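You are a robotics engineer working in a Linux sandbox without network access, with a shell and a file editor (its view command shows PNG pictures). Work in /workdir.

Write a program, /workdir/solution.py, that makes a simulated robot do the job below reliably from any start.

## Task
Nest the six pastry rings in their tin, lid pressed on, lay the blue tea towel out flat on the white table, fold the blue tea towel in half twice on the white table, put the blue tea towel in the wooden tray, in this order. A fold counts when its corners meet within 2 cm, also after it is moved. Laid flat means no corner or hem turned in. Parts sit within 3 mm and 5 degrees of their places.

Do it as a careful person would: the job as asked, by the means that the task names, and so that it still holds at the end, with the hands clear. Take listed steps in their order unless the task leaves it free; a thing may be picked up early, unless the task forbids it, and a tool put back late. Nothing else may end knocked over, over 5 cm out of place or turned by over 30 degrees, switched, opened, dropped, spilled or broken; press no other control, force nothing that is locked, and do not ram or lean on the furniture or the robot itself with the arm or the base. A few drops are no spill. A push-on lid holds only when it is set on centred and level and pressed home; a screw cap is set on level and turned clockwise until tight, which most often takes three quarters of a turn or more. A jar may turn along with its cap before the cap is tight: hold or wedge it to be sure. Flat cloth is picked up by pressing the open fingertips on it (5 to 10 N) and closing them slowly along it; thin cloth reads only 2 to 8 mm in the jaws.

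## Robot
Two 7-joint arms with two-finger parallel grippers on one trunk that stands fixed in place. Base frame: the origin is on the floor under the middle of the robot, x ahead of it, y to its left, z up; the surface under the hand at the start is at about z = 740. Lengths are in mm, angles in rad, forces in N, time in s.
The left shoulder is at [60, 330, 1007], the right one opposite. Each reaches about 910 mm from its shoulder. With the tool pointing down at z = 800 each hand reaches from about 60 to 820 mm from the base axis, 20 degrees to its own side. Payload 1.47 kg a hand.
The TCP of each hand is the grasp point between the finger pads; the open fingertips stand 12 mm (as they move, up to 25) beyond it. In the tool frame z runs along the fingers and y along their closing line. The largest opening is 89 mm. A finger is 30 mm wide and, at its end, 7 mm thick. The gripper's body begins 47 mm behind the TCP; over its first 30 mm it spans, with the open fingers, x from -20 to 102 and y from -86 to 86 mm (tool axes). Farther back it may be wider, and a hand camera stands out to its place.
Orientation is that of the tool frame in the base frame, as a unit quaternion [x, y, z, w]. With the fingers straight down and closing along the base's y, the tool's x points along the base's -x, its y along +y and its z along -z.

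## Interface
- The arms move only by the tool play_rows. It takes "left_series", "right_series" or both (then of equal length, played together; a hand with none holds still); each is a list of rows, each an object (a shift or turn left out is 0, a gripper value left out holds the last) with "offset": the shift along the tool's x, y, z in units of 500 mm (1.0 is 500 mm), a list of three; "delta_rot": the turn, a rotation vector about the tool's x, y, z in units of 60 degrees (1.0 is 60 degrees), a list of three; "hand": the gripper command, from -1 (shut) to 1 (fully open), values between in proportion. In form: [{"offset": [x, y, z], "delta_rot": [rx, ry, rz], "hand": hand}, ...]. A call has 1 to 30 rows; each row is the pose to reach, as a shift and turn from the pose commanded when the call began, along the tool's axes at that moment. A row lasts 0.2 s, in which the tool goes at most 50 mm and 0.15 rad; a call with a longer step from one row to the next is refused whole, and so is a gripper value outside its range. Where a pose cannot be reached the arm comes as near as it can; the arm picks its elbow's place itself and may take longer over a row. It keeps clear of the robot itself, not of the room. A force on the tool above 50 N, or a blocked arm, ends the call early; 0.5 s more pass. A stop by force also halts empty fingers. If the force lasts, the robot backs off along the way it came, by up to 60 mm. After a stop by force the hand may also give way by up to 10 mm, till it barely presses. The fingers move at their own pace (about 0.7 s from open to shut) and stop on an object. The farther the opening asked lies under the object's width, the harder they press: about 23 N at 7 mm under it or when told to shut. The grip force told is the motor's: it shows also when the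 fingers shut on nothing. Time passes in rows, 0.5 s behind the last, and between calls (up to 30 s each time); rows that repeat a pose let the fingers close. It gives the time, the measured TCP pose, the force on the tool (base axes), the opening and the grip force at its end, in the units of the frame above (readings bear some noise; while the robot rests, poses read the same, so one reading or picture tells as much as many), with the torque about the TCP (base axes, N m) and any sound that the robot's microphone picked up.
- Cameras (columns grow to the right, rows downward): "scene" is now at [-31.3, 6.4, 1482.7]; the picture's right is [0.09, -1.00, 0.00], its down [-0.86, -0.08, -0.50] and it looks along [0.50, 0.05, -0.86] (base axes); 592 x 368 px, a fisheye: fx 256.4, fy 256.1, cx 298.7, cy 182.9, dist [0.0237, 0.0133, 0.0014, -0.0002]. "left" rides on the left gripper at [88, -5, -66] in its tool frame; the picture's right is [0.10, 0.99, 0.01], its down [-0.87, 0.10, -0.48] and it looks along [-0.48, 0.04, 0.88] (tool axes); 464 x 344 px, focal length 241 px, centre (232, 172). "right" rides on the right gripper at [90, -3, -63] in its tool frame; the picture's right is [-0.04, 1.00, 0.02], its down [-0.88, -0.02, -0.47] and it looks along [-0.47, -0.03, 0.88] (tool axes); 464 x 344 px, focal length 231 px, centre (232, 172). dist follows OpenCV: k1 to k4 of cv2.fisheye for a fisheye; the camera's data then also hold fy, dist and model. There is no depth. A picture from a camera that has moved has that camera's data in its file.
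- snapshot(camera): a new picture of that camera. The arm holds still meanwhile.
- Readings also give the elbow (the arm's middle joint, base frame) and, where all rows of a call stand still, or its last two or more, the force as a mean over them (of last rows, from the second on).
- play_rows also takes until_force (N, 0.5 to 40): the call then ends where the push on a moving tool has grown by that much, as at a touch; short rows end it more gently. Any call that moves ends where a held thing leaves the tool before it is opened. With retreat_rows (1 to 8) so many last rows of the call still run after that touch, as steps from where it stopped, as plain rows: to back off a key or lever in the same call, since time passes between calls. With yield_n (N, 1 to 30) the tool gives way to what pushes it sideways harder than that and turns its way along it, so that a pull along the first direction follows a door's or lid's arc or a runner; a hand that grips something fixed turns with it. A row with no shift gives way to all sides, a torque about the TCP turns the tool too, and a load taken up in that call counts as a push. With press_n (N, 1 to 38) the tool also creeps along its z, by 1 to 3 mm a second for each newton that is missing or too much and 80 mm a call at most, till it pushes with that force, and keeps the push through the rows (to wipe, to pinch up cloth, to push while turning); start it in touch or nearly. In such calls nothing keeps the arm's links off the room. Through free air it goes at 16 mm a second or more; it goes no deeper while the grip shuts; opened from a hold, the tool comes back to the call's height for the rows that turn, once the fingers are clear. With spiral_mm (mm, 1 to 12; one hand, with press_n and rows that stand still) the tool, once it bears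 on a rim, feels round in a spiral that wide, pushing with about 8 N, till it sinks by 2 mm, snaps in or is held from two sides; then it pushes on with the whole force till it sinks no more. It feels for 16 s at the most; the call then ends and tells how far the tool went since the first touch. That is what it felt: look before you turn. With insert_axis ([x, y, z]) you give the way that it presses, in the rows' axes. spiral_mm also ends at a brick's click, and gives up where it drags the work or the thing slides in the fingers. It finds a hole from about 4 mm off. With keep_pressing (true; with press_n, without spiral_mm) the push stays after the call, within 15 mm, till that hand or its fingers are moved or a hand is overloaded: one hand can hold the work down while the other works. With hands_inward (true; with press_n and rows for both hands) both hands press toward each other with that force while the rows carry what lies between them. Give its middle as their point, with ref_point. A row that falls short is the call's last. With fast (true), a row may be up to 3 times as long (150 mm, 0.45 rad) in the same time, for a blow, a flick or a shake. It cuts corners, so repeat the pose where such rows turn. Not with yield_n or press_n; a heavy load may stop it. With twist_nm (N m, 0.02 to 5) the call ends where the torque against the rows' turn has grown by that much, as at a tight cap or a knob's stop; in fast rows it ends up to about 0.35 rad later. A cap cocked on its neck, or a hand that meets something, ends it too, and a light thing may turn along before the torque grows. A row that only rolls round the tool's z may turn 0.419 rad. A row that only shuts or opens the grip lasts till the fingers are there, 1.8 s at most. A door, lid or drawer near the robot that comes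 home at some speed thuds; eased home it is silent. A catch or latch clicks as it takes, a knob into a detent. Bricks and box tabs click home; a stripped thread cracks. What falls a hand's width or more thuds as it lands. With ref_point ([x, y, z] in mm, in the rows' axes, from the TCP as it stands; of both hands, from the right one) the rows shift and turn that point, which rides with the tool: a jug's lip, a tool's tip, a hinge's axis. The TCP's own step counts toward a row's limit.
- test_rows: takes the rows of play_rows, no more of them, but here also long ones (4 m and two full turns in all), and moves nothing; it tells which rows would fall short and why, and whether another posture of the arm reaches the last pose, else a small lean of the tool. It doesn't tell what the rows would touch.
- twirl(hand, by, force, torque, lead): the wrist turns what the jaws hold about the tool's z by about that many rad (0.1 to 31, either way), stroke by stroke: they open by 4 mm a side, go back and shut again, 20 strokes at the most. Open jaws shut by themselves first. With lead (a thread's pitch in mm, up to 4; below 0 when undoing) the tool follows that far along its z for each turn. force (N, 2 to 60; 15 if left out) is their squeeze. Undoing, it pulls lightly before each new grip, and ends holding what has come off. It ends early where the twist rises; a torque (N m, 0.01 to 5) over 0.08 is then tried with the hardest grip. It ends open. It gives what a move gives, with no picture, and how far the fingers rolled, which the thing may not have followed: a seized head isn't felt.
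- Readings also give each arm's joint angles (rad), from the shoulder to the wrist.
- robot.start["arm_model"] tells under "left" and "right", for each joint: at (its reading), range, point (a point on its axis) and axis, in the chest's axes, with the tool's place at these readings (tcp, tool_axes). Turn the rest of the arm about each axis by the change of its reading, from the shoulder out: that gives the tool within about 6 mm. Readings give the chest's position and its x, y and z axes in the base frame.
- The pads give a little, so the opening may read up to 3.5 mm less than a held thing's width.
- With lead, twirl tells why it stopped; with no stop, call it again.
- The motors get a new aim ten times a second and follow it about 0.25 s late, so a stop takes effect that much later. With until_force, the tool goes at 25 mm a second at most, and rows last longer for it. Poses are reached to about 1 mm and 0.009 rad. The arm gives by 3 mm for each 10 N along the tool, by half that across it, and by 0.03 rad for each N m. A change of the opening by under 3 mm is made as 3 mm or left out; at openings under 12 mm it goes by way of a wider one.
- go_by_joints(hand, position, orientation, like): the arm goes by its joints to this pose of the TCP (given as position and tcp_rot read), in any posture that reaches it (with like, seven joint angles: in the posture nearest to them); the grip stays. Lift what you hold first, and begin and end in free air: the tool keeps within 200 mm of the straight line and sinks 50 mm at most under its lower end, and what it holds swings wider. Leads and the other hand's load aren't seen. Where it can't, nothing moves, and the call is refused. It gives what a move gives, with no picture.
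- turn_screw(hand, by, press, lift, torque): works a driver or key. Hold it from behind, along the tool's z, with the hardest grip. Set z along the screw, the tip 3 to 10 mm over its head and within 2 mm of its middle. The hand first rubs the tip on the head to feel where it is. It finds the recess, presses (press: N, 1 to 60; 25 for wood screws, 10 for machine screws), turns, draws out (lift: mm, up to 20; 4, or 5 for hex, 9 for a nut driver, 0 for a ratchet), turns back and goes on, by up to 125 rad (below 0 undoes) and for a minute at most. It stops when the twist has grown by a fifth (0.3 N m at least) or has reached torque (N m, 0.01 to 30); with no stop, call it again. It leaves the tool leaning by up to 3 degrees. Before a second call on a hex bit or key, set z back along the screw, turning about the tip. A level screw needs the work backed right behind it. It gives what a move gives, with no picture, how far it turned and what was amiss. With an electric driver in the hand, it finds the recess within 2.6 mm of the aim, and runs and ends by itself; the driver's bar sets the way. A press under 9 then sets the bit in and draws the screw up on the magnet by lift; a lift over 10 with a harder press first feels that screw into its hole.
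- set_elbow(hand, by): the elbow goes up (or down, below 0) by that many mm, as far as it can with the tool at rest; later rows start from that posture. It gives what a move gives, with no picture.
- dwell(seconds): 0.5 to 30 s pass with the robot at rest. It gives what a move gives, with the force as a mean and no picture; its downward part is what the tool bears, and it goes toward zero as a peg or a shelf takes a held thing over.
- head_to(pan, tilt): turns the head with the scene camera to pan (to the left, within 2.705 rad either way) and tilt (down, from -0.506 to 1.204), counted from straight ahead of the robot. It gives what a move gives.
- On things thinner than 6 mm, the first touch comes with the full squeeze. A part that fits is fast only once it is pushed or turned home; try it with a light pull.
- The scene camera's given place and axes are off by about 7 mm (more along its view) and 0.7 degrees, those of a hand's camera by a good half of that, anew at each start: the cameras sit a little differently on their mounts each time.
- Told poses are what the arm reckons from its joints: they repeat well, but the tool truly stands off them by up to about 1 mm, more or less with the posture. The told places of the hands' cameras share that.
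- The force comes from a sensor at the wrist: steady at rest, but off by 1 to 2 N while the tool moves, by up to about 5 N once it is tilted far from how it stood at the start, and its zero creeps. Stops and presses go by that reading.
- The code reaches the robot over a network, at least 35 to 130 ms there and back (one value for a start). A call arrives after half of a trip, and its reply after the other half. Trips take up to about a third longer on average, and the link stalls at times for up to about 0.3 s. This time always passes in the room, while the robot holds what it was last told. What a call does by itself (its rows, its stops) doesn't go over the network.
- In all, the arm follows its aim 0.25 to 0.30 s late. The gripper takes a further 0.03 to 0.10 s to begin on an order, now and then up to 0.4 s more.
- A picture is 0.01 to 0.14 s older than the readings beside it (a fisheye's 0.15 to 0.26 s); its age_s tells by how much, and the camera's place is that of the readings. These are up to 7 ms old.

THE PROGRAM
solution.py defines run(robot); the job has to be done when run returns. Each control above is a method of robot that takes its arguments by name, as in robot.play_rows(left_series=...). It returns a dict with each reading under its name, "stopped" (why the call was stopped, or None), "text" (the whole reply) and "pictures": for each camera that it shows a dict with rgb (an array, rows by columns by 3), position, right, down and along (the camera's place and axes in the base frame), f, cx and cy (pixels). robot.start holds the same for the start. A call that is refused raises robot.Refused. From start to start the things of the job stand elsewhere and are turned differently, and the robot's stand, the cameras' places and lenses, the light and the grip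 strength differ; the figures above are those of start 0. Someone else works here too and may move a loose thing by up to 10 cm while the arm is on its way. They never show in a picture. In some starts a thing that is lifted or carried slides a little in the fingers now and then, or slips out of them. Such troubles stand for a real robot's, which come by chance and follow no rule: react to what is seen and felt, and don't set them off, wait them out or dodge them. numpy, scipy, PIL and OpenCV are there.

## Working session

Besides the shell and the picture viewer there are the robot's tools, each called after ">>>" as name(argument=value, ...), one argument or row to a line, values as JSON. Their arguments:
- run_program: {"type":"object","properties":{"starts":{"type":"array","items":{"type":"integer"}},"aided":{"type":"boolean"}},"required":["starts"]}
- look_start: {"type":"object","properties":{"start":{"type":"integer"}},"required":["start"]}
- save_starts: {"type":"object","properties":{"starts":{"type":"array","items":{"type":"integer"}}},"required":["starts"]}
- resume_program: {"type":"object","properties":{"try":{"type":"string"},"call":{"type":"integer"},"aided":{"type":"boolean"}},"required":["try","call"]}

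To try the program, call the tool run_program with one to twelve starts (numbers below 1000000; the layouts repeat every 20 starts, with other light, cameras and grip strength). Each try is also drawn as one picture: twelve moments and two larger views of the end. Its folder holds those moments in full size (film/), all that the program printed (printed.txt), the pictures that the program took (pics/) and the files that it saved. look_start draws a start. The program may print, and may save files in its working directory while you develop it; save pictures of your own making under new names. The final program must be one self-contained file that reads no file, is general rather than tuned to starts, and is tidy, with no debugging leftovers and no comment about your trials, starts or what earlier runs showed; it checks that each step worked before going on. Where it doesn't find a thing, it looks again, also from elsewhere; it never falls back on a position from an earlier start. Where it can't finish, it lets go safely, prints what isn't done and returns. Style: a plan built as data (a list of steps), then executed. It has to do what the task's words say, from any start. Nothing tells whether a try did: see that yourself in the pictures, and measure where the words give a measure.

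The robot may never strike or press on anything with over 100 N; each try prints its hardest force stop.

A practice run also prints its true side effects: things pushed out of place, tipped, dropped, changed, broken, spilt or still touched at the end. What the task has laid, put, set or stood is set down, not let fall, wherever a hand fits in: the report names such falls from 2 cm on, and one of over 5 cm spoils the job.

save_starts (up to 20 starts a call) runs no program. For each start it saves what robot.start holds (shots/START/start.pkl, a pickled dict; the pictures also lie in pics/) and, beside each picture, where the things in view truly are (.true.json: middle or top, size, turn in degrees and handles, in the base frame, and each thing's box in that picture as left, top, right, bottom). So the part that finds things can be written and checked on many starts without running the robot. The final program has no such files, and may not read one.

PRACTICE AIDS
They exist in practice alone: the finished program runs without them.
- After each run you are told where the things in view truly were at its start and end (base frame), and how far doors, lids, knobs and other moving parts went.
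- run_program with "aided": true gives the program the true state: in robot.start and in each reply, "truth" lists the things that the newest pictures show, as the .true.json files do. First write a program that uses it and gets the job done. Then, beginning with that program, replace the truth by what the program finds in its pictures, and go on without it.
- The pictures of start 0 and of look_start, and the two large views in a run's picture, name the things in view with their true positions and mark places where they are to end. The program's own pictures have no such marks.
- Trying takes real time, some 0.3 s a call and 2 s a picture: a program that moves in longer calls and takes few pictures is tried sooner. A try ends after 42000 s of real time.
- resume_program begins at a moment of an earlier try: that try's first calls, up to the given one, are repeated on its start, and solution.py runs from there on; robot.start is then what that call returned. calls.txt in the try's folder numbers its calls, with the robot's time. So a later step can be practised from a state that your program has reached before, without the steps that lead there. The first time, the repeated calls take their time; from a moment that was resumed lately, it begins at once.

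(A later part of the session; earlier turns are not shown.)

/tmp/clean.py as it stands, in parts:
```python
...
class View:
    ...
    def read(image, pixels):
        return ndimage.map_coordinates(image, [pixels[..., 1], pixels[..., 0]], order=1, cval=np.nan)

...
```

>>> run_program(
  starts=[224,225,226,227,228,229,230,231,232,233,234,235],
)

```text
start 224: the program ran to its end; ended at 752 s after 414 calls; force stops 1, the hardest at 61 N; side effects: none; picture: runs/139_start224/film.png
truly, at the start (base frame, mm): smallest pastry ring middle [433.0, 131.0, 747.0], turned 57.0 degrees; very small pastry ring middle [453.0, 231.0, 747.0], turned -110.0 degrees; small pastry ring middle [384.0, -211.0, 747.0], turned -138.0 degrees; medium pastry ring middle [517.0, 230.0, 747.0], turned -77.0 degrees; large pastry ring middle [420.0, 67.0, 747.0], turned 156.0 degrees; largest pastry ring middle [406.0, 329.0, 747.0], turned -69.0 degrees; tin lid middle [409.0, -110.0, 746.0], turned -90.0 degrees; blue tea towel middle [626.0, -13.0, 757.0], its own corners [[722.0, 89.0, 749.0], [734.0, 17.0, 733.0], [530.0, -90.0, 733.0], [664.0, -1.0, 776.0]], 18% lying open; white table top [688.0, 357.0, 732.0], turned -90.0 degrees; linen tray top [621.0, -318.0, 738.0], turned -83.0 degrees; ring tin middle [588.0, 267.0, 751.0], turned -73.0 degrees; green t-shirt middle [579.0, 538.0, 761.0], its own corners (two of the hem, then the upper outer ends) [[630.0, 480.0, 734.0], [542.0, 517.0, 734.0], [643.0, 597.0, 734.0], [626.0, 554.0, 769.0]], the middle of its top edge [616.0, 563.0, 762.0], 22% lying open; wooden tray middle [621.0, -318.0, 747.0], turned -83.0 degrees
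truly, at the end (base frame, mm): tin lid middle [591.0, 267.0, 777.0], turned -90.0 degrees; blue tea towel middle [621.0, -318.0, 742.0], its own corners [[500.0, -272.0, 739.0], [510.0, -259.0, 743.0], [506.0, -261.0, 740.0], [499.0, -278.0, 740.0]], 26% lying open; white table top [688.0, 357.0, 732.0], turned -90.0 degrees; linen tray top [621.0, -318.0, 738.0], turned -84.0 degrees
Done.

start 225: the program ran to its end; ended at 815 s after 455 calls; force stops 0; side effects: none; picture: runs/139_start225/film.png
truly, at the start (base frame, mm): smallest pastry ring middle [494.0, -46.0, 750.0], turned -124.0 degrees; very small pastry ring middle [404.0, -17.0, 750.0], turned 89.0 degrees; small pastry ring middle [413.0, -287.0, 750.0], turned -68.0 degrees; medium pastry ring middle [441.0, -185.0, 750.0], turned -72.0 degrees; large pastry ring middle [603.0, 31.0, 750.0], turned 87.0 degrees; largest pastry ring middle [478.0, -303.0, 750.0], turned -103.0 degrees; tin lid middle [455.0, 276.0, 749.0], turned -19.0 degrees; blue tea towel middle [604.0, -164.0, 760.0], its own corners [[694.0, -71.0, 736.0], [698.0, -166.0, 736.0], [481.0, -225.0, 736.0], [682.0, -138.0, 768.0]], 18% lying open; white table top [734.0, 210.0, 735.0], turned -94.0 degrees; linen tray top [579.0, -485.0, 741.0], turned -92.0 degrees; ring tin middle [637.0, 119.0, 754.0], turned -105.0 degrees; green t-shirt middle [639.0, 398.0, 764.0], its own corners (two of the hem, then the upper outer ends) [[686.0, 336.0, 737.0], [601.0, 380.0, 736.0], [707.0, 452.0, 736.0], [687.0, 411.0, 772.0]], the middle of its top edge [678.0, 420.0, 764.0], 22% lying open
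truly, at the end (base frame, mm): tin lid middle [638.0, 119.0, 779.0], turned -19.0 degrees; blue tea towel middle [587.0, -475.0, 745.0], its own corners [[471.0, -417.0, 747.0], [481.0, -406.0, 742.0], [480.0, -405.0, 744.0], [477.0, -408.0, 747.0]], 26% lying open; white table top [734.0, 210.0, 735.0], turned -94.0 degrees; linen tray top [585.0, -474.0, 741.0], turned -91.0 degrees
Done.

start 226: the program ran to its end; ended at 1522 s after 795 calls; force stops 0; side effects: none; picture: runs/139_start226/film.png
truly, at the start (base frame, mm): smallest pastry ring middle [514.0, 11.0, 745.0], turned -112.0 degrees; very small pastry ring middle [350.0, -40.0, 745.0], turned 173.0 degrees; small pastry ring middle [498.0, 70.0, 745.0], turned 92.0 degrees; medium pastry ring middle [409.0, -85.0, 745.0], turned -74.0 degrees; large pastry ring middle [422.0, 224.0, 745.0], turned 102.0 degrees; largest pastry ring middle [460.0, -293.0, 745.0], turned -87.0 degrees; tin lid middle [395.0, -221.0, 744.0], turned 124.0 degrees; blue tea towel middle [559.0, -82.0, 748.0], its own corners [[662.0, 38.0, 737.0], [672.0, -48.0, 741.0], [463.0, -189.0, 731.0], [492.0, -92.0, 756.0]], 23% lying open; white table top [652.0, 254.0, 730.0], turned -87.0 degrees; linen tray top [564.0, -463.0, 736.0], turned -83.0 degrees; ring tin middle [575.0, 147.0, 749.0], turned -67.0 degrees; green t-shirt middle [533.0, 428.0, 758.0], its own corners (two of the hem, then the upper outer ends) [[587.0, 373.0, 732.0], [497.0, 405.0, 731.0], [593.0, 491.0, 731.0], [579.0, 447.0, 767.0]], the middle of its top edge [568.0, 455.0, 759.0], 22% lying open; wooden tray middle [564.0, -463.0, 745.0], turned -83.0 degrees
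truly, at the end (base frame, mm): tin lid middle [579.0, 147.0, 774.0], turned 124.0 degrees; blue tea towel middle [563.0, -455.0, 740.0], its own corners [[449.0, -397.0, 748.0], [449.0, -394.0, 737.0], [452.0, -392.0, 738.0], [449.0, -397.0, 746.0]], 26% lying open; white table top [652.0, 254.0, 730.0], turned -87.0 degrees; linen tray top [570.0, -457.0, 736.0], turned -83.0 degrees; green t-shirt middle [533.0, 428.0, 758.0], its own corners (two of the hem, then the upper outer ends) [[587.0, 373.0, 732.0], [497.0, 405.0, 731.0], [593.0, 491.0, 731.0], [579.0, 447.0, 767.0]], the middle of its top edge [568.0, 455.0, 759.0], 22% lying open
lay the towel out flat: the towel does not lie flat
lay the towel out flat: the towel does not lie flat
lay the towel out flat: the towel does not lie flat
lay the towel out flat: the towel does not lie flat
lay the towel out flat: a corner of the towel is turned in
lay the towel out flat: a corner of the towel is turned in
Done.

start 227: the program ran to its end; ended at 825 s after 460 calls; force stops 0; side effects: none; picture: runs/139_start227/film.png
truly, at the start (base frame, mm): smallest pastry ring middle [542.0, 335.0, 751.0], turned 7.0 degrees; very small pastry ring middle [401.0, 57.0, 751.0], turned 99.0 degrees; small pastry ring middle [461.0, 86.0, 751.0], turned -35.0 degrees; medium pastry ring middle [510.0, 115.0, 751.0], turned 61.0 degrees; large pastry ring middle [478.0, -6.0, 751.0], turned -131.0 degrees; largest pastry ring middle [453.0, 320.0, 751.0], turned -83.0 degrees; tin lid middle [454.0, -132.0, 750.0], turned 143.0 degrees; blue tea towel middle [638.0, -27.0, 760.0], its own corners [[717.0, 69.0, 737.0], [748.0, -14.0, 743.0], [527.0, -114.0, 737.0], [668.0, 11.0,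 780.0]], 19% lying open; white table top [683.0, 363.0, 736.0], turned -86.0 degrees; linen tray top [563.0, -339.0, 742.0], turned -82.0 degrees; wooden tray middle [563.0, -339.0, 751.0], turned -82.0 degrees; ring tin middle [591.0, 266.0, 755.0], turned -54.0 degrees
truly, at the end (base frame, mm): tin lid middle [594.0, 266.0, 780.0], turned 143.0 degrees; blue tea towel middle [559.0, -326.0, 748.0], its own corners [[439.0, -268.0, 745.0], [444.0, -271.0, 744.0], [443.0, -274.0, 743.0], [439.0, -269.0, 751.0]], 25% lying open; white table top [683.0, 363.0, 736.0], turned -86.0 degrees; linen tray top [564.0, -331.0, 742.0], turned -82.0 degrees; green t-shirt middle [561.0, 534.0, 765.0], its own corners (two of the hem, then the upper outer ends) [[616.0, 480.0, 738.0], [526.0, 511.0, 738.0], [620.0, 598.0, 737.0], [606.0, 554.0, 773.0]], the middle of its top edge [595.0, 562.0, 765.0], 22% lying open
Done.

start 228: the program ran to its end; ended at 972 s after 514 calls; force stops 0; side effects: none; picture: runs/139_start228/film.png
truly, at the start (base frame, mm): smallest pastry ring middle [474.0, 29.0, 756.0], turned -151.0 degrees; very small pastry ring middle [306.0, 112.0, 756.0], turned 53.0 degrees; small pastry ring middle [300.0, -129.0, 756.0], turned 176.0 degrees; medium pastry ring middle [362.0, 27.0, 756.0], turned 71.0 degrees; large pastry ring middle [490.0, -241.0, 756.0], turned -107.0 degrees; largest pastry ring middle [308.0, -233.0, 756.0], turned 128.0 degrees; tin lid middle [352.0, 178.0, 755.0], turned 179.0 degrees; blue tea towel middle [499.0, -67.0, 766.0], its own corners [[614.0, 8.0, 747.0], [578.0, -75.0, 749.0], [382.0, -146.0, 742.0], [582.0, -14.0, 789.0]], 16% lying open; white table top [566.0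, 264.0, 741.0], turned -90.0 degrees; linen tray top [441.0, -435.0, 747.0], turned -87.0 degrees; ring tin middle [479.0, 169.0, 760.0], turned -139.0 degrees; green t-shirt middle [456.0, 444.0, 770.0], its own corners (two of the hem, then the upper outer ends) [[508.0, 386.0, 743.0], [419.0, 423.0, 743.0], [519.0, 503.0, 742.0], [503.0, 461.0, 778.0]], the middle of its top edge [492.0, 469.0, 770.0], 22% lying open; wooden tray middle [441.0, -435.0, 756.0], turned -87.0 degrees
truly, at the end (base frame, mm): tin lid middle [482.0, 170.0, 785.0], turned 179.0 degrees; blue tea towel middle [442.0, -417.0, 754.0], its own corners [[329.0, -366.0, 750.0], [323.0, -362.0, 754.0], [325.0, -373.0, 753.0], [328.0, -368.0, 748.0]], 25% lying open; white table top [566.0, 264.0, 741.0], turned -90.0 degrees; linen tray top [444.0, -427.0, 747.0], turned -87.0 degrees; green t-shirt middle [456.0, 444.0, 770.0], its own corners (two of the hem, then the upper outer ends) [[508.0, 386.0, 743.0], [419.0, 423.0, 743.0], [519.0, 503.0, 742.0], [503.0, 461.0, 778.0]], the middle of its top edge [492.0, 469.0, 770.0], 22% lying open; wooden tray middle [444.0, -427.0, 756.0], turned -87.0 degrees
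lay the towel out flat: the towel does not lie flat
Done.

start 229: the program ran to its end; ended at 714 s after 414 calls; force stops 0; side effects: none; picture: runs/139_start229/film.png
truly, at the start (base frame, mm): smallest pastry ring middle [337.0, 9.0, 751.0], turned -108.0 degrees; very small pastry ring middle [308.0, -231.0, 751.0], turned -6.0 degrees; small pastry ring middle [524.0, 19.0, 751.0], turned -84.0 degrees; medium pastry ring middle [271.0, -142.0, 751.0], turned -9.0 degrees; large pastry ring middle [277.0, -283.0, 751.0], turned -93.0 degrees; largest pastry ring middle [338.0, 66.0, 751.0], turned -173.0 degrees; tin lid middle [361.0, 195.0, 750.0], turned 58.0 degrees; blue tea towel middle [527.0, -137.0, 764.0], its own corners [[640.0, -86.0, 738.0], [617.0, -177.0, 737.0], [383.0, -193.0, 737.0], [574.0, -164.0, 752.0]], 16% lying open; white table top [617.0, 237.0, 736.0], turned -95.0 degrees; linen tray top [482.0, -432.0, 742.0], turned -97.0 degrees; ring tin middle [498.0, 151.0, 755.0], turned -58.0 degrees; wooden tray middle [482.0, -432.0, 751.0], turned -97.0 degrees; green t-shirt middle [523.0, 426.0, 765.0], its own corners (two of the hem, then the upper outer ends) [[570.0, 364.0, 738.0], [485.0, 408.0, 738.0], [591.0, 480.0, 737.0], [571.0, 439.0, 773.0]], the middle of its top edge [562.0, 448.0, 765.0], 22% lying open
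truly, at the end (base frame, mm): tin lid middle [502.0, 152.0, 780.0], turned 58.0 degrees; blue tea towel middle [486.0, -426.0, 746.0], its own corners [[383.0, -343.0, 746.0], [388.0, -344.0, 745.0], [387.0, -347.0, 743.0], [386.0, -356.0, 760.0]], 26% lying open; white table top [617.0, 237.0, 736.0], turned -95.0 degrees; linen tray top [486.0, -430.0, 742.0], turned -97.0 degrees; wooden tray middle [486.0, -430.0, 751.0], turned -97.0 degrees; green t-shirt middle [523.0, 426.0, 765.0], its own corners (two of the hem, then the upper outer ends) [[570.0, 364.0, 738.0], [485.0, 408.0, 738.0], [591.0, 480.0, 737.0], [571.0, 439.0, 773.0]], the middle of its top edge [562.0, 448.0, 765.0], 22% lying open
Done.

start 230: the program ran to its end; ended at 847 s after 476 calls; force stops 0; side effects: none; picture: runs/139_start230/film.png
truly, at the start (base frame, mm): smallest pastry ring middle [294.0, -119.0, 763.0], turned -157.0 degrees; very small pastry ring middle [364.0, -86.0, 763.0], turned 152.0 degrees; small pastry ring middle [524.0, 116.0, 763.0], turned -133.0 degrees; medium pastry ring middle [355.0, -296.0, 763.0], turned -104.0 degrees; large pastry ring middle [273.0, -365.0, 763.0], turned -139.0 degrees; largest pastry ring middle [357.0, -389.0, 763.0], turned -74.0 degrees; tin lid middle [416.0, 15.0, 762.0], turned 115.0 degrees; blue tea towel middle [555.0, -281.0, 770.0], its own corners [[648.0, -175.0, 749.0], [645.0, -254.0, 776.0], [447.0, -386.0, 752.0], [611.0, -255.0, 786.0]], 19% lying open; white table top [651.0, 106.0, 748.0], turned -97.0 degrees; linen tray top [411.0, -588.0, 754.0], turned -100.0 degrees; ring tin middle [551.0, 29.0, 767.0], turned -68.0 degrees; wooden tray middle [411.0, -588.0, 763.0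], turned -100.0 degrees; green t-shirt middle [564.0, 298.0, 776.0], its own corners (two of the hem, then the upper outer ends) [[608.0, 234.0, 750.0], [525.0, 282.0, 749.0], [635.0, 349.0, 749.0], [613.0, 309.0, 785.0]], the middle of its top edge [604.0, 319.0, 777.0], 22% lying open
truly, at the end (base frame, mm): tin lid middle [552.0, 29.0, 792.0], turned 115.0 degrees; blue tea towel middle [411.0, -574.0, 758.0], its own corners [[314.0, -487.0, 761.0], [324.0, -483.0, 755.0], [326.0, -481.0, 756.0], [314.0, -482.0, 760.0]], 26% lying open; white table top [651.0, 106.0, 748.0], turned -97.0 degrees; linen tray top [414.0, -581.0, 754.0], turned -100.0 degrees; wooden tray middle [414.0, -581.0, 763.0], turned -100.0 degrees
nest the medium ring: a part was not in the grip
Done.

start 231: the program ran to its end; ended at 1082 s after 573 calls; force stops 0; side effects: none; picture: runs/139_start231/film.png
truly, at the start (base frame, mm): smallest pastry ring middle [465.0, 265.0, 761.0], turned -40.0 degrees; very small pastry ring middle [307.0, 222.0, 761.0], turned -88.0 degrees; small pastry ring middle [463.0, 19.0, 761.0], turned -161.0 degrees; medium pastry ring middle [334.0, -43.0, 761.0], turned 29.0 degrees; large pastry ring middle [349.0, -108.0, 761.0], turned 42.0 degrees; largest pastry ring middle [367.0, -189.0, 761.0], turned -27.0 degrees; tin lid middle [405.0, 120.0, 760.0], turned 2.0 degrees; blue tea towel middle [547.0, -86.0, 767.0], its own corners [[629.0, 32.0, 748.0], [657.0, -62.0, 747.0], [446.0, -185.0, 747.0], [561.0, -93.0, 805.0]], 20% lying open; white table top [611.0, 288.0, 746.0], turned -85.0 degrees; linen tray top [567.0, -378.0, 752.0], turned -78.0 degrees; ring tin middle [513.0, 174.0, 765.0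], turned -108.0 degrees; green t-shirt middle [487.0, 459.0, 775.0], its own corners (two of the hem, then the upper outer ends) [[544.0, 405.0, 748.0], [453.0, 435.0, 747.0], [546.0, 523.0, 747.0], [533.0, 479.0, 783.0]], the middle of its top edge [522.0, 487.0, 775.0], 22% lying open
truly, at the end (base frame, mm): tin lid middle [514.0, 173.0, 790.0], turned 3.0 degrees; blue tea towel middle [572.0, -372.0, 756.0], its own corners [[449.0, -334.0, 761.0], [455.0, -324.0, 753.0], [456.0, -320.0, 758.0], [450.0, -326.0, 763.0]], 26% lying open; white table top [611.0, 288.0, 746.0], turned -85.0 degrees; linen tray top [572.0, -374.0, 752.0], turned -77.0 degrees; green t-shirt middle [487.0, 459.0, 775.0], its own corners (two of the hem, then the upper outer ends) [[544.0, 405.0, 748.0], [453.0, 435.0, 747.0], [546.0, 523.0, 747.0], [533.0, 479.0, 783.0]], the middle of its top edge [522.0, 487.0, 775.0], 22% lying open
lay the towel out flat: the towel does not lie flat
lay the towel out flat: the towel does not lie flat
Done.

start 232: the program ran to its end; ended at 904 s after 495 calls; force stops 0; side effects: none; picture: runs/139_start232/film.png
truly, at the start (base frame, mm): smallest pastry ring middle [496.0, 101.0, 763.0], turned 93.0 degrees; very small pastry ring middle [382.0, -237.0, 763.0], turned -166.0 degrees; small pastry ring middle [597.0, 5.0, 763.0], turned 66.0 degrees; medium pastry ring middle [436.0, 31.0, 763.0], turned -80.0 degrees; large pastry ring middle [455.0, -59.0, 763.0], turned -5.0 degrees; largest pastry ring middle [370.0, -331.0, 763.0], turned -97.0 degrees; tin lid middle [509.0, 193.0, 762.0], turned -103.0 degrees; blue tea towel middle [641.0, -216.0, 770.0], its own corners [[739.0, -103.0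, 770.0], [744.0, -202.0, 749.0], [547.0, -325.0, 749.0], [575.0, -144.0, 776.0]], 23% lying open; white table top [728.0, 169.0, 748.0], turned -95.0 degrees; linen tray top [590.0, -509.0, 754.0], turned -100.0 degrees; ring tin middle [611.0, 84.0, 767.0], turned -134.0 degrees; green t-shirt middle [635.0, 359.0, 777.0], its own corners (two of the hem, then the upper outer ends) [[681.0, 296.0, 750.0], [597.0, 341.0, 749.0], [704.0, 411.0, 749.0], [683.0, 371.0, 785.0]], the middle of its top edge [674.0, 380.0, 777.0], 22% lying open
truly, at the end (base frame, mm): tin lid middle [613.0, 84.0, 792.0], turned -103.0 degrees; blue tea towel middle [589.0, -495.0, 758.0], its own corners [[500.0, -404.0, 758.0], [496.0, -405.0, 760.0], [493.0, -410.0, 763.0], [496.0, -408.0, 758.0]], 25% lying open; white table top [728.0, 169.0, 748.0], turned -95.0 degrees; linen tray top [594.0, -502.0, 754.0], turned -100.0 degrees
Done.

start 233: the program ran to its end; ended at 727 s after 416 calls; force stops 0; side effects: none; picture: runs/139_start233/film.png
truly, at the start (base frame, mm): smallest pastry ring middle [314.0, -232.0, 756.0], turned 34.0 degrees; very small pastry ring middle [536.0, 55.0, 756.0], turned -136.0 degrees; small pastry ring middle [412.0, 131.0, 756.0], turned -135.0 degrees; medium pastry ring middle [346.0, 217.0, 756.0], turned 81.0 degrees; large pastry ring middle [343.0, 24.0, 756.0], turned 12.0 degrees; largest pastry ring middle [420.0, 296.0, 756.0], turned -80.0 degrees; tin lid middle [353.0, -70.0, 755.0], turned 35.0 degrees; blue tea towel middle [574.0, -89.0, 769.0], its own corners [[648.0, -17.0, 742.0], [668.0, -96.0, 742.0], [456.0, -151.0, 742.0], [653.0, -42.0, 798.0]], 17% lying open; white table top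 [659.0, 296.0, 741.0], turned -94.0 degrees; linen tray top [459.0, -383.0, 747.0], turned -81.0 degrees; ring tin middle [565.0, 197.0, 760.0], turned -141.0 degrees; wooden tray middle [459.0, -383.0, 756.0], turned -81.0 degrees; green t-shirt middle [564.0, 484.0, 769.0], its own corners (two of the hem, then the upper outer ends) [[611.0, 422.0, 743.0], [526.0, 466.0, 742.0], [631.0, 538.0, 742.0], [612.0, 497.0, 778.0]], the middle of its top edge [602.0, 506.0, 770.0], 22% lying open
truly, at the end (base frame, mm): tin lid middle [565.0, 198.0, 785.0], turned 36.0 degrees; blue tea towel middle [461.0, -371.0, 751.0], its own corners [[340.0, -317.0, 748.0], [354.0, -314.0, 750.0], [351.0, -311.0, 748.0], [338.0, -325.0, 750.0]], 26% lying open; white table top [659.0, 296.0, 741.0], turned -94.0 degrees; linen tray top [462.0, -374.0, 747.0], turned -82.0 degrees; wooden tray middle [462.0, -374.0, 756.0], turned -82.0 degrees; green t-shirt middle [564.0, 484.0, 769.0], its own corners (two of the hem, then the upper outer ends) [[611.0, 422.0, 743.0], [526.0, 466.0, 742.0], [631.0, 538.0, 742.0], [612.0, 497.0, 778.0]], the middle of its top edge [602.0, 506.0, 770.0], 22% lying open
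Done.

start 234: the program ran to its end; ended at 1296 s after 715 calls; force stops 0; side effects: none; picture: runs/139_start234/film.png
truly, at the start (base frame, mm): smallest pastry ring middle [430.0, -17.0, 753.0], turned 21.0 degrees; very small pastry ring middle [426.0, 190.0, 753.0], turned 86.0 degrees; small pastry ring middle [419.0, 109.0, 753.0], turned -160.0 degrees; medium pastry ring middle [407.0, -128.0, 753.0], turned -91.0 degrees; large pastry ring middle [412.0, -200.0, 753.0], turned -109.0 degrees; largest pastry ring middle [437.0, -292.0, 753.0], turned -92.0 degrees; tin lid middle [532.0, 16.0, 752.0], turned -105.0 degrees; blue tea towel middle [631.0, -141.0, 763.0], its own corners [[736.0, -59.0, 739.0], [730.0, -157.0, 743.0], [519.0, -228.0, 739.0], [692.0, -119.0, 789.0]], 18% lying open; white table top [675.0, 237.0, 738.0], turned -92.0 degrees; linen tray top [567.0, -457.0, 744.0], turned -87.0 degrees; wooden tray middle [567.0, -457.0, 753.0], turned -87.0 degrees; ring tin middle [585.0, 148.0, 757.0], turned -60.0 degrees
truly, at the end (base frame, mm): tin lid middle [588.0, 149.0, 782.0], turned -104.0 degrees; blue tea towel middle [572.0, -459.0, 748.0], its own corners [[463.0, -391.0, 745.0], [456.0, -400.0, 748.0], [459.0, -392.0, 748.0], [464.0, -392.0, 746.0]], 26% lying open; white table top [675.0, 237.0, 738.0], turned -92.0 degrees; linen tray top [572.0, -459.0, 744.0], turned -88.0 degrees
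nest the large ring: a part was not in the grip
nest the medium ring: a part was not in the grip
lay the towel out flat: the towel does not lie flat
lay the towel out flat: the towel does not lie flat
Done.

start 235: the program ran to its end; ended at 795 s after 455 calls; force stops 0; side effects: none; picture: runs/139_start235/film.png
truly, at the start (base frame, mm): smallest pastry ring middle [318.0, -199.0, 763.0], turned -40.0 degrees; very small pastry ring middle [436.0, 339.0, 763.0], turned 92.0 degrees; small pastry ring middle [350.0, 280.0, 763.0], turned -139.0 degrees; medium pastry ring middle [350.0, -51.0, 763.0], turned -81.0 degrees; large pastry ring middle [351.0, 147.0, 763.0], turned -122.0 degrees; largest pastry ring middle [386.0, -219.0, 763.0], turned -85.0 degrees; tin lid middle [523.0, 127.0, 762.0], turned 103.0 degrees; blue tea towel middle [544.0, -58.0, 771.0], its own corners [[619.0, 41.0, 749.0], [642.0, -49.0, 750.0], [440.0, -174.0, 749.0], [608.0, -9.0, 804.0]], 19% lying open; white table top [558.0, 334.0, 748.0], turned -85.0 degrees; linen tray top [563.0, -342.0, 754.0], turned -70.0 degrees; ring tin middle [466.0, 236.0, 767.0], turned -56.0 degrees; green t-shirt middle [433.0, 504.0, 776.0], its own corners (two of the hem, then the upper outer ends) [[490.0, 451.0, 750.0], [398.0, 480.0, 749.0], [491.0, 569.0, 749.0], [478.0, 525.0, 784.0]], the middle of its top edge [467.0, 532.0, 777.0], 22% lying open; wooden tray middle [563.0, -342.0, 763.0], turned -70.0 degrees
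truly, at the end (base frame, mm): tin lid middle [469.0, 235.0, 792.0], turned 102.0 degrees; blue tea towel middle [570.0, -336.0, 757.0], its own corners [[441.0, -318.0, 758.0], [449.0, -299.0, 756.0], [447.0, -301.0, 756.0], [441.0, -309.0, 758.0]], 26% lying open; white table top [558.0, 334.0, 748.0], turned -85.0 degrees; linen tray top [564.0, -336.0, 754.0], turned -71.0 degrees; green t-shirt middle [433.0, 504.0, 776.0], its own corners (two of the hem, then the upper outer ends) [[490.0, 451.0, 750.0], [398.0, 480.0, 749.0], [491.0, 569.0, 749.0], [478.0, 525.0, 784.0]], the middle of its top edge [467.0, 532.0, 777.0], 22% lying open
press the lid on: a part did not go into its place
Done.
```

```bash
cd /workdir; cat > dev/g139.py <<'E'
import numpy as np
from scipy.spatial.distance import pdist,squareform
D={224:(-84,[[500,-272,739],[510,-259,743],[506,-261,740],[499,-278,740]]),
225:(-91,[[471,-417,747],[481,-406,742],[480,-405,744],[477,-408,747]]),
226:(-83,[[449,-397,748],[449,-394,737],[452,-392,738],[449,-397,746]]),
227:(-82,[[439,-268,745],[444,-271,744],[443,-274,743],[439,-269,751]]),
228:(-87,[[329,-366,750],[323,-362,754],[325,-373,753],[328,-368,748]]),
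229:(-97,[[383,-343,746],[388,-344,745],[387,-347,743],[386,-356,760]]),
230:(-100,[[314,-487,761],[324,-483,755],[326,-481,756],[314,-482,760]]),
231:(-77,[[449,-334,761],[455,-324,753],[456,-320,758],[450,-326,763]]),
232:(-100,[[500,-404,758],[496,-405,760],[493,-410,763],[496,-408,758]]),
233:(-82,[[340,-317,748],[354,-314,750],[351,-311,748],[338,-325,750]]),
234:(-88,[[463,-391,745],[456,-400,748],[459,-392,748],[464,-392,746]]),
235:(-71,[[441,-318,758],[449,-299,756],[447,-301,756],[441,-309,758]])}
for k,(a,c) in D.items():
    c=np.array(c,float); t=np.radians(a+90); R=np.array([[np.cos(t),np.sin(t)],[-np.sin(t),np.cos(t)]]); M=squareform(pdist(c))
    l=(c[:,:2]-c[:,:2].mean(0))@R.T
    print(k,'3D %.1f 2D %.1f | long-edge pairs %.0f %.0f short-edge pairs %.0f %.0f |'%(M.max(),pdist(c[:,:2]).max(),M[0,3],M[1,2],M[0,1],M[2,3]),np.c_[l,c[:,2]-c[:,2].min()].round().astype(int).tolist())
E
python dev/g139.py
```

```text
224 3D 22.2 2D 22.0 | long-edge pairs 6 5 short-edge pairs 17 18 | [[-4, -4, 0], [7, 8, 4], [3, 6, 1], [-6, -10, 1]]
225 3D 15.7 2D 15.0 | long-edge pairs 11 2 short-edge pairs 16 5 | [[-6, -8, 5], [4, 3, 0], [3, 4, 2], [0, 1, 5]]
226 3D 11.6 2D 5.8 | long-edge pairs 2 4 short-edge pairs 11 10 | [[-1, -2, 11], [-1, 1, 0], [3, 3, 1], [-1, -2, 9]]
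227 3D 10.2 2D 7.2 | long-edge pairs 6 3 short-edge pairs 6 10 | [[-2, 3, 2], [3, -1, 1], [1, -4, 0], [-2, 2, 8]]
228 3D 11.2 2D 11.2 | long-edge pairs 3 11 short-edge pairs 8 8 | [[3, 1, 2], [-3, 5, 6], [-2, -6, 5], [2, -1, 0]]
229 3D 19.3 2D 13.3 | long-edge pairs 19 4 short-edge pairs 5 19 | [[-4, 4, 3], [2, 4, 2], [1, 1, 0], [1, -8, 17]]
230 3D 14.3 2D 13.4 | long-edge pairs 5 3 short-edge pairs 12 13 | [[-5, -5, 6], [4, 1, 0], [6, 3, 1], [-6, 0, 5]]
231 3D 15.9 2D 15.7 | long-edge pairs 8 6 short-edge pairs 14 10 | [[-5, -7, 8], [3, 1, 0], [5, 5, 5], [-2, 1, 10]]
232 3D 10.5 2D 9.2 | long-edge pairs 6 7 short-edge pairs 5 6 | [[3, 3, 0], [-1, 2, 2], [-3, -4, 5], [0, -1, 0]]
233 3D 19.4 2D 19.4 | long-edge pairs 8 5 short-edge pairs 14 19 | [[-6, 1, 0], [9, 2, 2], [6, 5, 0], [-9, -7, 2]]
234 3D 11.8 2D 11.4 | long-edge pairs 2 9 short-edge pairs 12 5 | [[3, 3, 0], [-5, -6, 3], [-1, 2, 3], [4, 2, 1]]
235 3D 20.7 2D 20.6 | long-edge pairs 9 3 short-edge pairs 21 10 | [[-7, -9, 2], [7, 6, 0], [4, 5, 0], [-4, -1, 2]]
```

```bash
cd /workdir && cat > dev/t99.py <<'E'
import re,sys,glob,numpy as np
A=[]
for d in sorted(glob.glob('runs/%s_start*'%sys.argv[1])):
    L=open(d+'/log.txt').read().split('\n'); st=eval([x for x in L if x.startswith('STATE')][0].split(' ',2)[2]); t=st['table'][1]
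    R=np.array([[np.cos(t),np.sin(t)],[-np.sin(t),np.cos(t)]])
    C=[eval(x) for x in open(d+'/corners.txt')]
    u=[i for i,c in enumerate(C) if c[1]=='after_uncurl']; s=[i for i,c in enumerate(C) if c[1]=='settle']
    if len(s)<2: continue
    c=np.array(C[u[-1]][2])[:,:2]@R.T; k=np.argsort(c[:,0]); near=k[:2][np.argsort(c[k[:2],1])]; far=k[2:][np.argsort(c[k[2:],1])]; o=[far[0],near[0],near[1],far[1]]
    last=max(i for i in range(s[0],s[-1]) if C[i][1]=='sheet')
    row=[]
    for i in (s[0],min(i for i in range(s[0],len(C)) if C[i][1]=='after_settle'),last,s[-1],min(i for i in range(s[-1],len(C)) if C[i][1]=='after_settle')):
        q=(np.array(C[i][2])[:,:2]@R.T)[o]; row.append(q[1:]-q[0])
    A.append(row); print(d[-3:],' | '.join(' '.join('%3d,%3d'%tuple(np.round(v)) for v in r) for r in row))
A=np.array(A)
for f in (np.mean,np.std): print('   ',' | '.join(' '.join('%3d,%3d'%tuple(np.round(v)) for v in r) for r in f(A,axis=0)))
E
python dev/t99.py 133
```

```text
Traceback (most recent call last):
  File "/workdir/dev/t99.py", line 9, in <module>
    c=np.array(C[u[-1]][2])[:,:2]@R.T; k=np.argsort(c[:,0]); near=k[:2][np.argsort(c[k[:2],1])]; far=k[2:][np.argsort(c[k[2:],1])]; o=[far[0],near[0],near[1],far[1]]
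                 ~^^^^
IndexError: list index out of range
```

```bash
cd /workdir && cut -d"'" -f2 runs/133_start219/corners.txt | uniq -c | tail -22 | tr '\n' ';'; sed -i "s/c\[1\]=='after_uncurl'/c[1]=='examine'/" dev/t99.py; sed -i "s/min(i for i in range(s\[0\],len(C)) if C\[i\]\[1\]=='after_settle')/s[0]+1/; s/min(i for i in range(s\[-1\],len(C)) if C\[i\]\[1\]=='after_settle')/s[-1]+1/" dev/t99.py; python dev/t99.py 133
```

```text
     10 fold_again;      4 press;      1 settle;      4 arch;      3 sheet;      2 slide_to_edge;      3 slide;      2 sheet;      4 find_tray;      8 slide_tray;      5 put_away;      4 clasp;      1 put_away;      4 clasp;      9 put_away;      6 press;      1 settle;      5 arch;      6 find_tray;      8 slide_tray;      3 find_tray;      1 ;213  10, -4   4, -4   7, -7 |  10, -4   4, -5   6, -8 |   9, -5   2, -4   6, -7 |   5, -5  11, -7   7, -9 |   5, -5  10, -7   7, -9
214   3, -4   3, -2   1, -4 |   3, -4   3, -2   0, -4 |   4, -3  -1, -3   0, -4 |   1,  0   9, -4   3, -3 |   1,  0   9, -4   3, -3
217   6, -3   4,  3   3,  0 |   6, -3   2,  1   0, -3 |   6, -3  -2,  1  -1, -1 |   4, -3   3, -2   0, -2 |   4, -3   3, -2  -1, -3
219   6, -4   4, -8   2, -9 |   6, -4   4, -8   2,-10 |   4, -5   0, -9  -3, -9 |   2, -2   8,-11   3,-11 |   2, -2   8,-11   2,-13
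305   4, -3   5,  1   2,  0 |   3, -3   4,  1   1, -1 |   5, -2   1,  0   0, -1 |   0, -3   6, -3   2, -3 |   0, -3   6, -4   2, -4
306  -4,  4   4,  2  -8, -5 |  -4,  4   2, -1  -9, -4 |  -4,  3   3,  0  -8, -5 |  -2,  4  15, -5  -1, -8 |  -2,  4  13, -5  -1, -8
307   7, -6  -3, -1  11, 16 |   6, -4  -3,  2  10, 17 |   8, -3  -2,  2  11, 16 |   3, -4  -2,  2  15, 14 |   3, -4  -2,  2  15, 14
308   5,  1   3,  1   2, -1 |   6,  1   3,  0   1, -2 |   5,  1   3,  3   1, -1 |   6,  3  -1,  3  -1, -1 |   6,  3  -1,  2  -1, -1
309   4, -2  -5, -4  -5, -3 |   4, -2  -5, -4  -5, -3 |   4, -2  -4, -4  -5, -3 |   6,  2   6, -7  -1, -2 |   6,  2   6, -7  -1, -3
310   5,  1   5,  2   5, -3 |   5,  1   4, -1   3, -6 |   6,  1   4,  0   5, -1 |   4,  1   8, -1   7, -3 |   4,  1   7, -1   6, -5
311   3, -2   7, -3   8, -4 |   3, -2   6, -3   7, -6 |   3, -1   4, -4   5, -5 |  -2,  0  10, -7   6, -5 |  -3,  0  10, -8   5, -6
      4, -2   3, -1   3, -2 |   4, -2   2, -2   1, -3 |   5, -2   1, -2   1, -2 |   2, -1   7, -4   4, -3 |   2, -1   6, -4   3, -4
      3,  3   3,  3   5,  6 |   3,  3   3,  3   5,  7 |   3,  2   3,  3   5,  6 |   3,  3   5,  4   5,  6 |   3,  3   4,  4   5,  7
```

```bash
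cd /workdir && ls runs/139_start224; grep -v -E "play_rows$|snapshot$|set_elbow$|go_by_joints$" runs/139_start224/calls.txt | head; cat dev/ua.py | head -30
```

```text
calls.txt
film
film.png
pics
printed.txt
solution.py
1 1.1 s head_to
"""offline access to the pictures of an unaided run"""
import json,glob,pickle,os,sys
from PIL import Image
exec(''.join(open(f).read() for f in sorted(glob.glob('/workdir/src/*.py'))))
class Run:
    def __init__(s,name,z):
        r,st=name.split('_'); s.dir=f'/workdir/runs/{r}_start{st}'; s.z=z
        start=pickle.load(open(f'/workdir/shots/{st}/start.pkl','rb'))
        s.cam={}
        for h in HANDS:
            A=Rotation.from_quat(start[h+'_tcp_rot']).as_matrix(); p=start['pictures'][h]
            s.cam[h]=((np.array(p['position'])-start[h+'_position'])@A, np.array([p[k] for k in('right','down','along')])@A)
        s.names=[os.path.basename(f)[:-4] for f in sorted(glob.glob(s.dir+'/pics/*.png'),key=lambda f:int(os.path.basename(f).split('_')[0]))]
        s.names=[n for n in s.names if not n.startswith('000')]
        s.snaps=[int(l.split()[0]) for l in open(s.dir+'/calls.txt') if 'snapshot' in l]
        s.mount={}; s.white={}
        c=s.dir.replace('/runs/','/dev/cache_')+'.pkl'
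        if os.path.exists(c): s.mount,s.white,t=pickle.load(open(c,'rb'))
        else:
            for h,n in (('left',s.names[3]),('right',s.names[4])):
                v=s.view(n); s.mount[h],sh=fit_mount(v,v.tcp,v.tool,88.9)
            vs={h:[s.view(n) for n in s.names[5:17] if h in n] for h in HANDS}
            s.white={h:np.median([table_white(v) for v in vs[h]],axis=0) for h in HANDS}
            t=find_front_edge(vs['left']+vs['right'],z); t=(t.origin,t.yaw)
            pickle.dump((s.mount,s.white,t),open(c,'wb'))
        s.table=Frame(*t)
    def full(s,n): return n if isinstance(n,str) else next(x for x in s.names if int(x.split('_')[0])==n)
    def call(s,n): return s.snaps[s.names.index(s.full(n))]
    def view(s,n,opening=88.9):
        n=s.full(n); p=json.load(open(f'{s.dir}/pics/{n}.json')); p['rgb']=np.array(Image.open(f'{s.dir}/pics/{n}.png').convert('RGB')); h=n.split('_')[1]
```

View /workdir/runs/139_start224/film.png

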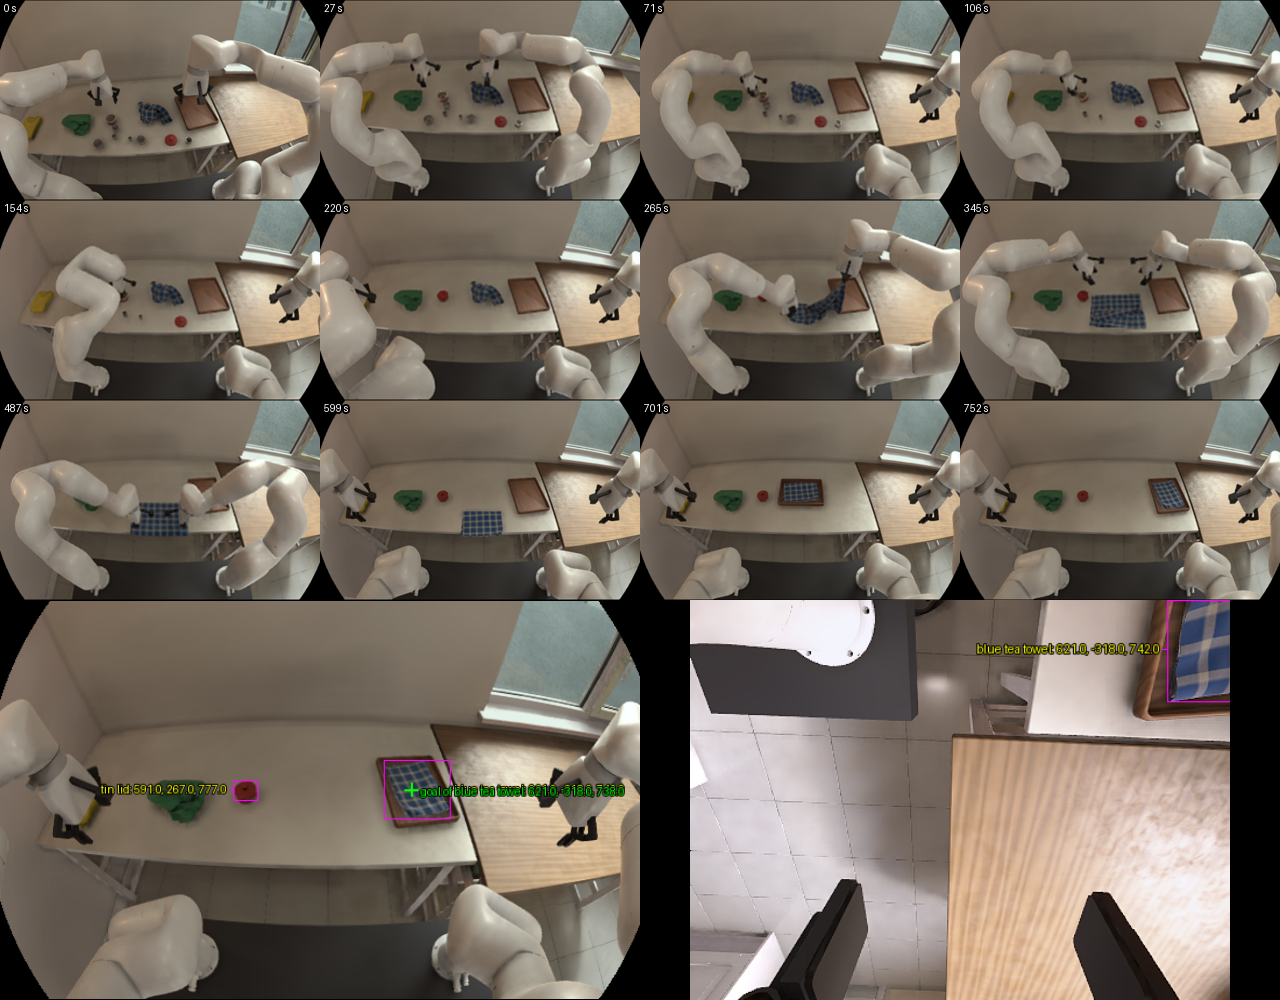

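```bash
cd /workdir && sed -n 112,140p runs/139_start224/calls.txt | tr '\n' ';'; echo; grep -h -E "press_n': (14|22|30|38)" runs/133_start*/log.txt | cut -c1-170 | head -30; grep -l "force on the tool\|above 50" runs/1[0-3]*/log.txt | head
```

```text
112 167.8 s play_rows;113 170.7 s play_rows;114 171.7 s play_rows;115 173.2 s play_rows;116 173.4 s snapshot;117 175.4 s play_rows;118 175.6 s snapshot;119 177.2 s play_rows;120 178.8 s play_rows;121 179.8 s play_rows;122 181.0 s play_rows;123 183.9 s play_rows;124 184.0 s snapshot;125 185.2 s play_rows;126 188.2 s play_rows;127 189.3 s play_rows;128 191.4 s play_rows;129 191.5 s snapshot;130 195.4 s play_rows;131 195.5 s snapshot;132 197.3 s play_rows;133 199.1 s play_rows;134 200.7 s play_rows;135 201.9 s play_rows;136 206.7 s play_rows;137 206.8 s snapshot;138 207.8 s play_rows;139 209.9 s play_rows;140 212.2 s play_rows;
  #143 play 8 {'press_n': 14} t=216 real 4.5    ('l', [567.8, 197.5, 816.6], [-3.5, 0.4, 13.5], 22.0)
  #144 play 8 {'press_n': 22} t=219 real 4.7   HEARD : snap ('l', [568.5, 197.4, 813.4], [-5.8, 0.6, 20.8], 21.6)
  #170 play 8 {'press_n': 14} t=249 real 5.0    ('l', [586.5, 148.0, 812.6], [-4.1, 0.5, 13.0], 21.6)
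  #171 play 8 {'press_n': 22} t=251 real 4.8   HEARD : snap ('l', [587.4, 147.9, 808.7], [-6.2, 0.5, 21.3], 21.6)
  #156 play 8 {'press_n': 14} t=219 real 4.9    ('l', [511.9, 254.1, 810.5], [-4.0, 0.9, 13.2], 21.6)
  #157 play 8 {'press_n': 22} t=222 real 5.1   HEARD : snap ('l', [512.3, 254.1, 807.8], [-5.5, 1.3, 20.2], 21.6)
  #151 play 8 {'press_n': 14} t=230 real 5.2    ('l', [528.1, 174.4, 808.1], [-3.3, 0.7, 12.9], 21.4)
  #152 play 8 {'press_n': 22} t=232 real 5.0   HEARD : snap ('l', [528.8, 174.3, 805.3], [-6.7, 1.0, 21.5], 21.4)
  #129 play 8 {'press_n': 14} t=194 real 4.7    ('l', [589.8, 265.5, 806.8], [-3.7, 1.5, 13.8], 22.1)
  #130 play 8 {'press_n': 22} t=196 real 5.0   HEARD : snap ('l', [590.3, 265.4, 803.0], [-6.2, 1.5, 21.0], 21.6)
  #181 play 8 {'press_n': 14} t=292 real 5.4    ('l', [637.8, 120.0, 815.2], [-4.0, 1.5, 13.6], 21.6)
  #182 play 8 {'press_n': 22} t=294 real 5.4    ('l', [638.8, 119.8, 812.8], [-6.3, 1.3, 20.9], 21.6)
  #183 play 8 {'press_n': 30} t=297 real 5.3   HEARD : snap ('l', [640.6, 119.7, 811.7], [-6.7, 1.6, 29.1], 21.6)
  #162 play 8 {'press_n': 14} t=258 real 4.9    ('l', [576.2, 148.4, 819.3], [-4.2, 0.7, 14.6], 22.0)
  #163 play 8 {'press_n': 22} t=260 real 4.8    ('l', [577.0, 148.3, 815.2], [-4.9, 0.4, 19.1], 21.7)
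  #164 play 8 {'press_n': 30} t=262 real 5.6   HEARD : snap ('l', [577.7, 148.0, 813.7], [-9.7, 0.6, 30.5], 21.7)
  #142 play 8 {'press_n': 14} t=213 real 4.7    ('l', [593.2, 264.8, 810.6], [-4.2, 0.5, 13.0], 21.9)
  #143 play 8 {'press_n': 22} t=215 real 5.7   HEARD : snap ('l', [593.7, 264.6, 807.2], [-7.5, 1.7, 22.1], 21.6)
  #147 play 8 {'press_n': 14} t=222 real 4.6    ('l', [480.3, 168.8, 808.0], [-3.2, 0.4, 12.6], 21.7)
  #148 play 8 {'press_n': 22} t=224 real 5.1    ('l', [481.1, 168.8, 806.9], [-5.8, 0.4, 21.5], 21.7)
  #149 play 8 {'press_n': 30} t=226 real 4.8   HEARD : snap ('l', [481.6, 169.1, 805.7], [-7.6, -0.2, 28.0], 21.7)
  #180 play 8 {'press_n': 14} t=264 real 5.2    ('l', [499.2, 151.3, 802.8], [-3.6, 0.4, 12.8], 21.6)
  #181 play 8 {'press_n': 22} t=266 real 6.0    ('l', [500.0, 151.2, 802.8], [-5.2, -0.3, 21.0], 21.6)
  #182 play 8 {'press_n': 30} t=269 real 5.5   HEARD : snap ('l', [500.4, 151.2, 801.8], [-7.8, 0.3, 29.5], 21.6)
  #174 play 8 {'press_n': 14} t=264 real 4.5    ('l', [553.3, 28.0, 801.1], [-4.0, 1.2, 12.8], 21.6)
  #175 play 8 {'press_n': 22} t=266 real 5.2   HEARD : snap ('l', [553.9, 27.8, 799.8], [-6.1, 1.1, 21.5], 21.6)
  #142 play 8 {'press_n': 14} t=220 real 5.2    ('l', [514.5, 173.3, 812.7], [-3.9, 1.2, 13.2], 21.6)
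  #143 play 8 {'press_n': 22} t=223 real 5.7    ('l', [515.1, 173.3, 812.5], [-5.8, 0.7, 21.5], 21.6)
  #144 play 8 {'press_n': 30} t=225 real 5.5   HEARD : snap ('l', [516.1, 173.3, 811.3], [-7.8, 1.4, 29.5], 21.6)
runs/102_start123/log.txt
runs/102_start126/log.txt
runs/106_start66/log.txt
runs/108_start140/log.txt
runs/109_start141/log.txt
runs/110_start139/log.txt
runs/110_start142/log.txt
runs/110_start143/log.txt
runs/110_start144/log.txt
runs/110_start145/log.txt
```

```bash
cd /workdir && ls && wc -l src/*.py && grep -n "ahead" src/72_towel.py && diff <(cat src/*.py) solution.py && echo same
```

```text
__pycache__
dev
pics
runs
shots
solution.py
src
src_bak057
src_bak065
src_bak075
src_bak083
src_bak085
src_bak095
src_bak100
src_bak102
src_bak108
src_bak110
src_bak111
src_bak113
src_bak114
src_bak128
src_bak139
start0
view
    57 src/00_head.py
    80 src/10_geometry.py
    74 src/20_view.py
    67 src/25_mount.py
   167 src/30_circles.py
    64 src/32_scene.py
   175 src/34_cloth.py
    46 src/35_arms.py
   142 src/40_rig.py
   139 src/50_bench.py
   302 src/60_tin.py
   185 src/70_hands.py
   525 src/72_towel.py
    60 src/90_plan.py
  2083 total
19:        turns: each wrist's outward turn, in right angles. lean: the fingers point ahead by this much.
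345:        hands.gather({hand: (crease.place((ahead, SIDE[hand] * span / 2)), crease.yaw + SIDE[hand] * np.pi / 2)
346:                      for hand, ahead in zip(HANDS, (-1.5, 2))}, 46)
381:        ahead, aside = edge.local(border).T
382:        side = (np.abs(ahead - 35) < 20) & (aside < 0)
410:        def over(ahead, height, lean, turns=(2.5, 1)):
411:            return {hand: hands.spot(hand, end.place(grips[hand] + (ahead + 3, 2.5)), height, end.yaw + SIDE[hand] * turned * np.pi / 2,
463:        def held(edge, ahead, height, span, tilt=0.5):
464:            return self.abreast(edge[0] + 5 + ahead, height, span, (2, 2), tilts=(tilt, tilt), across=edge[1])
same
```

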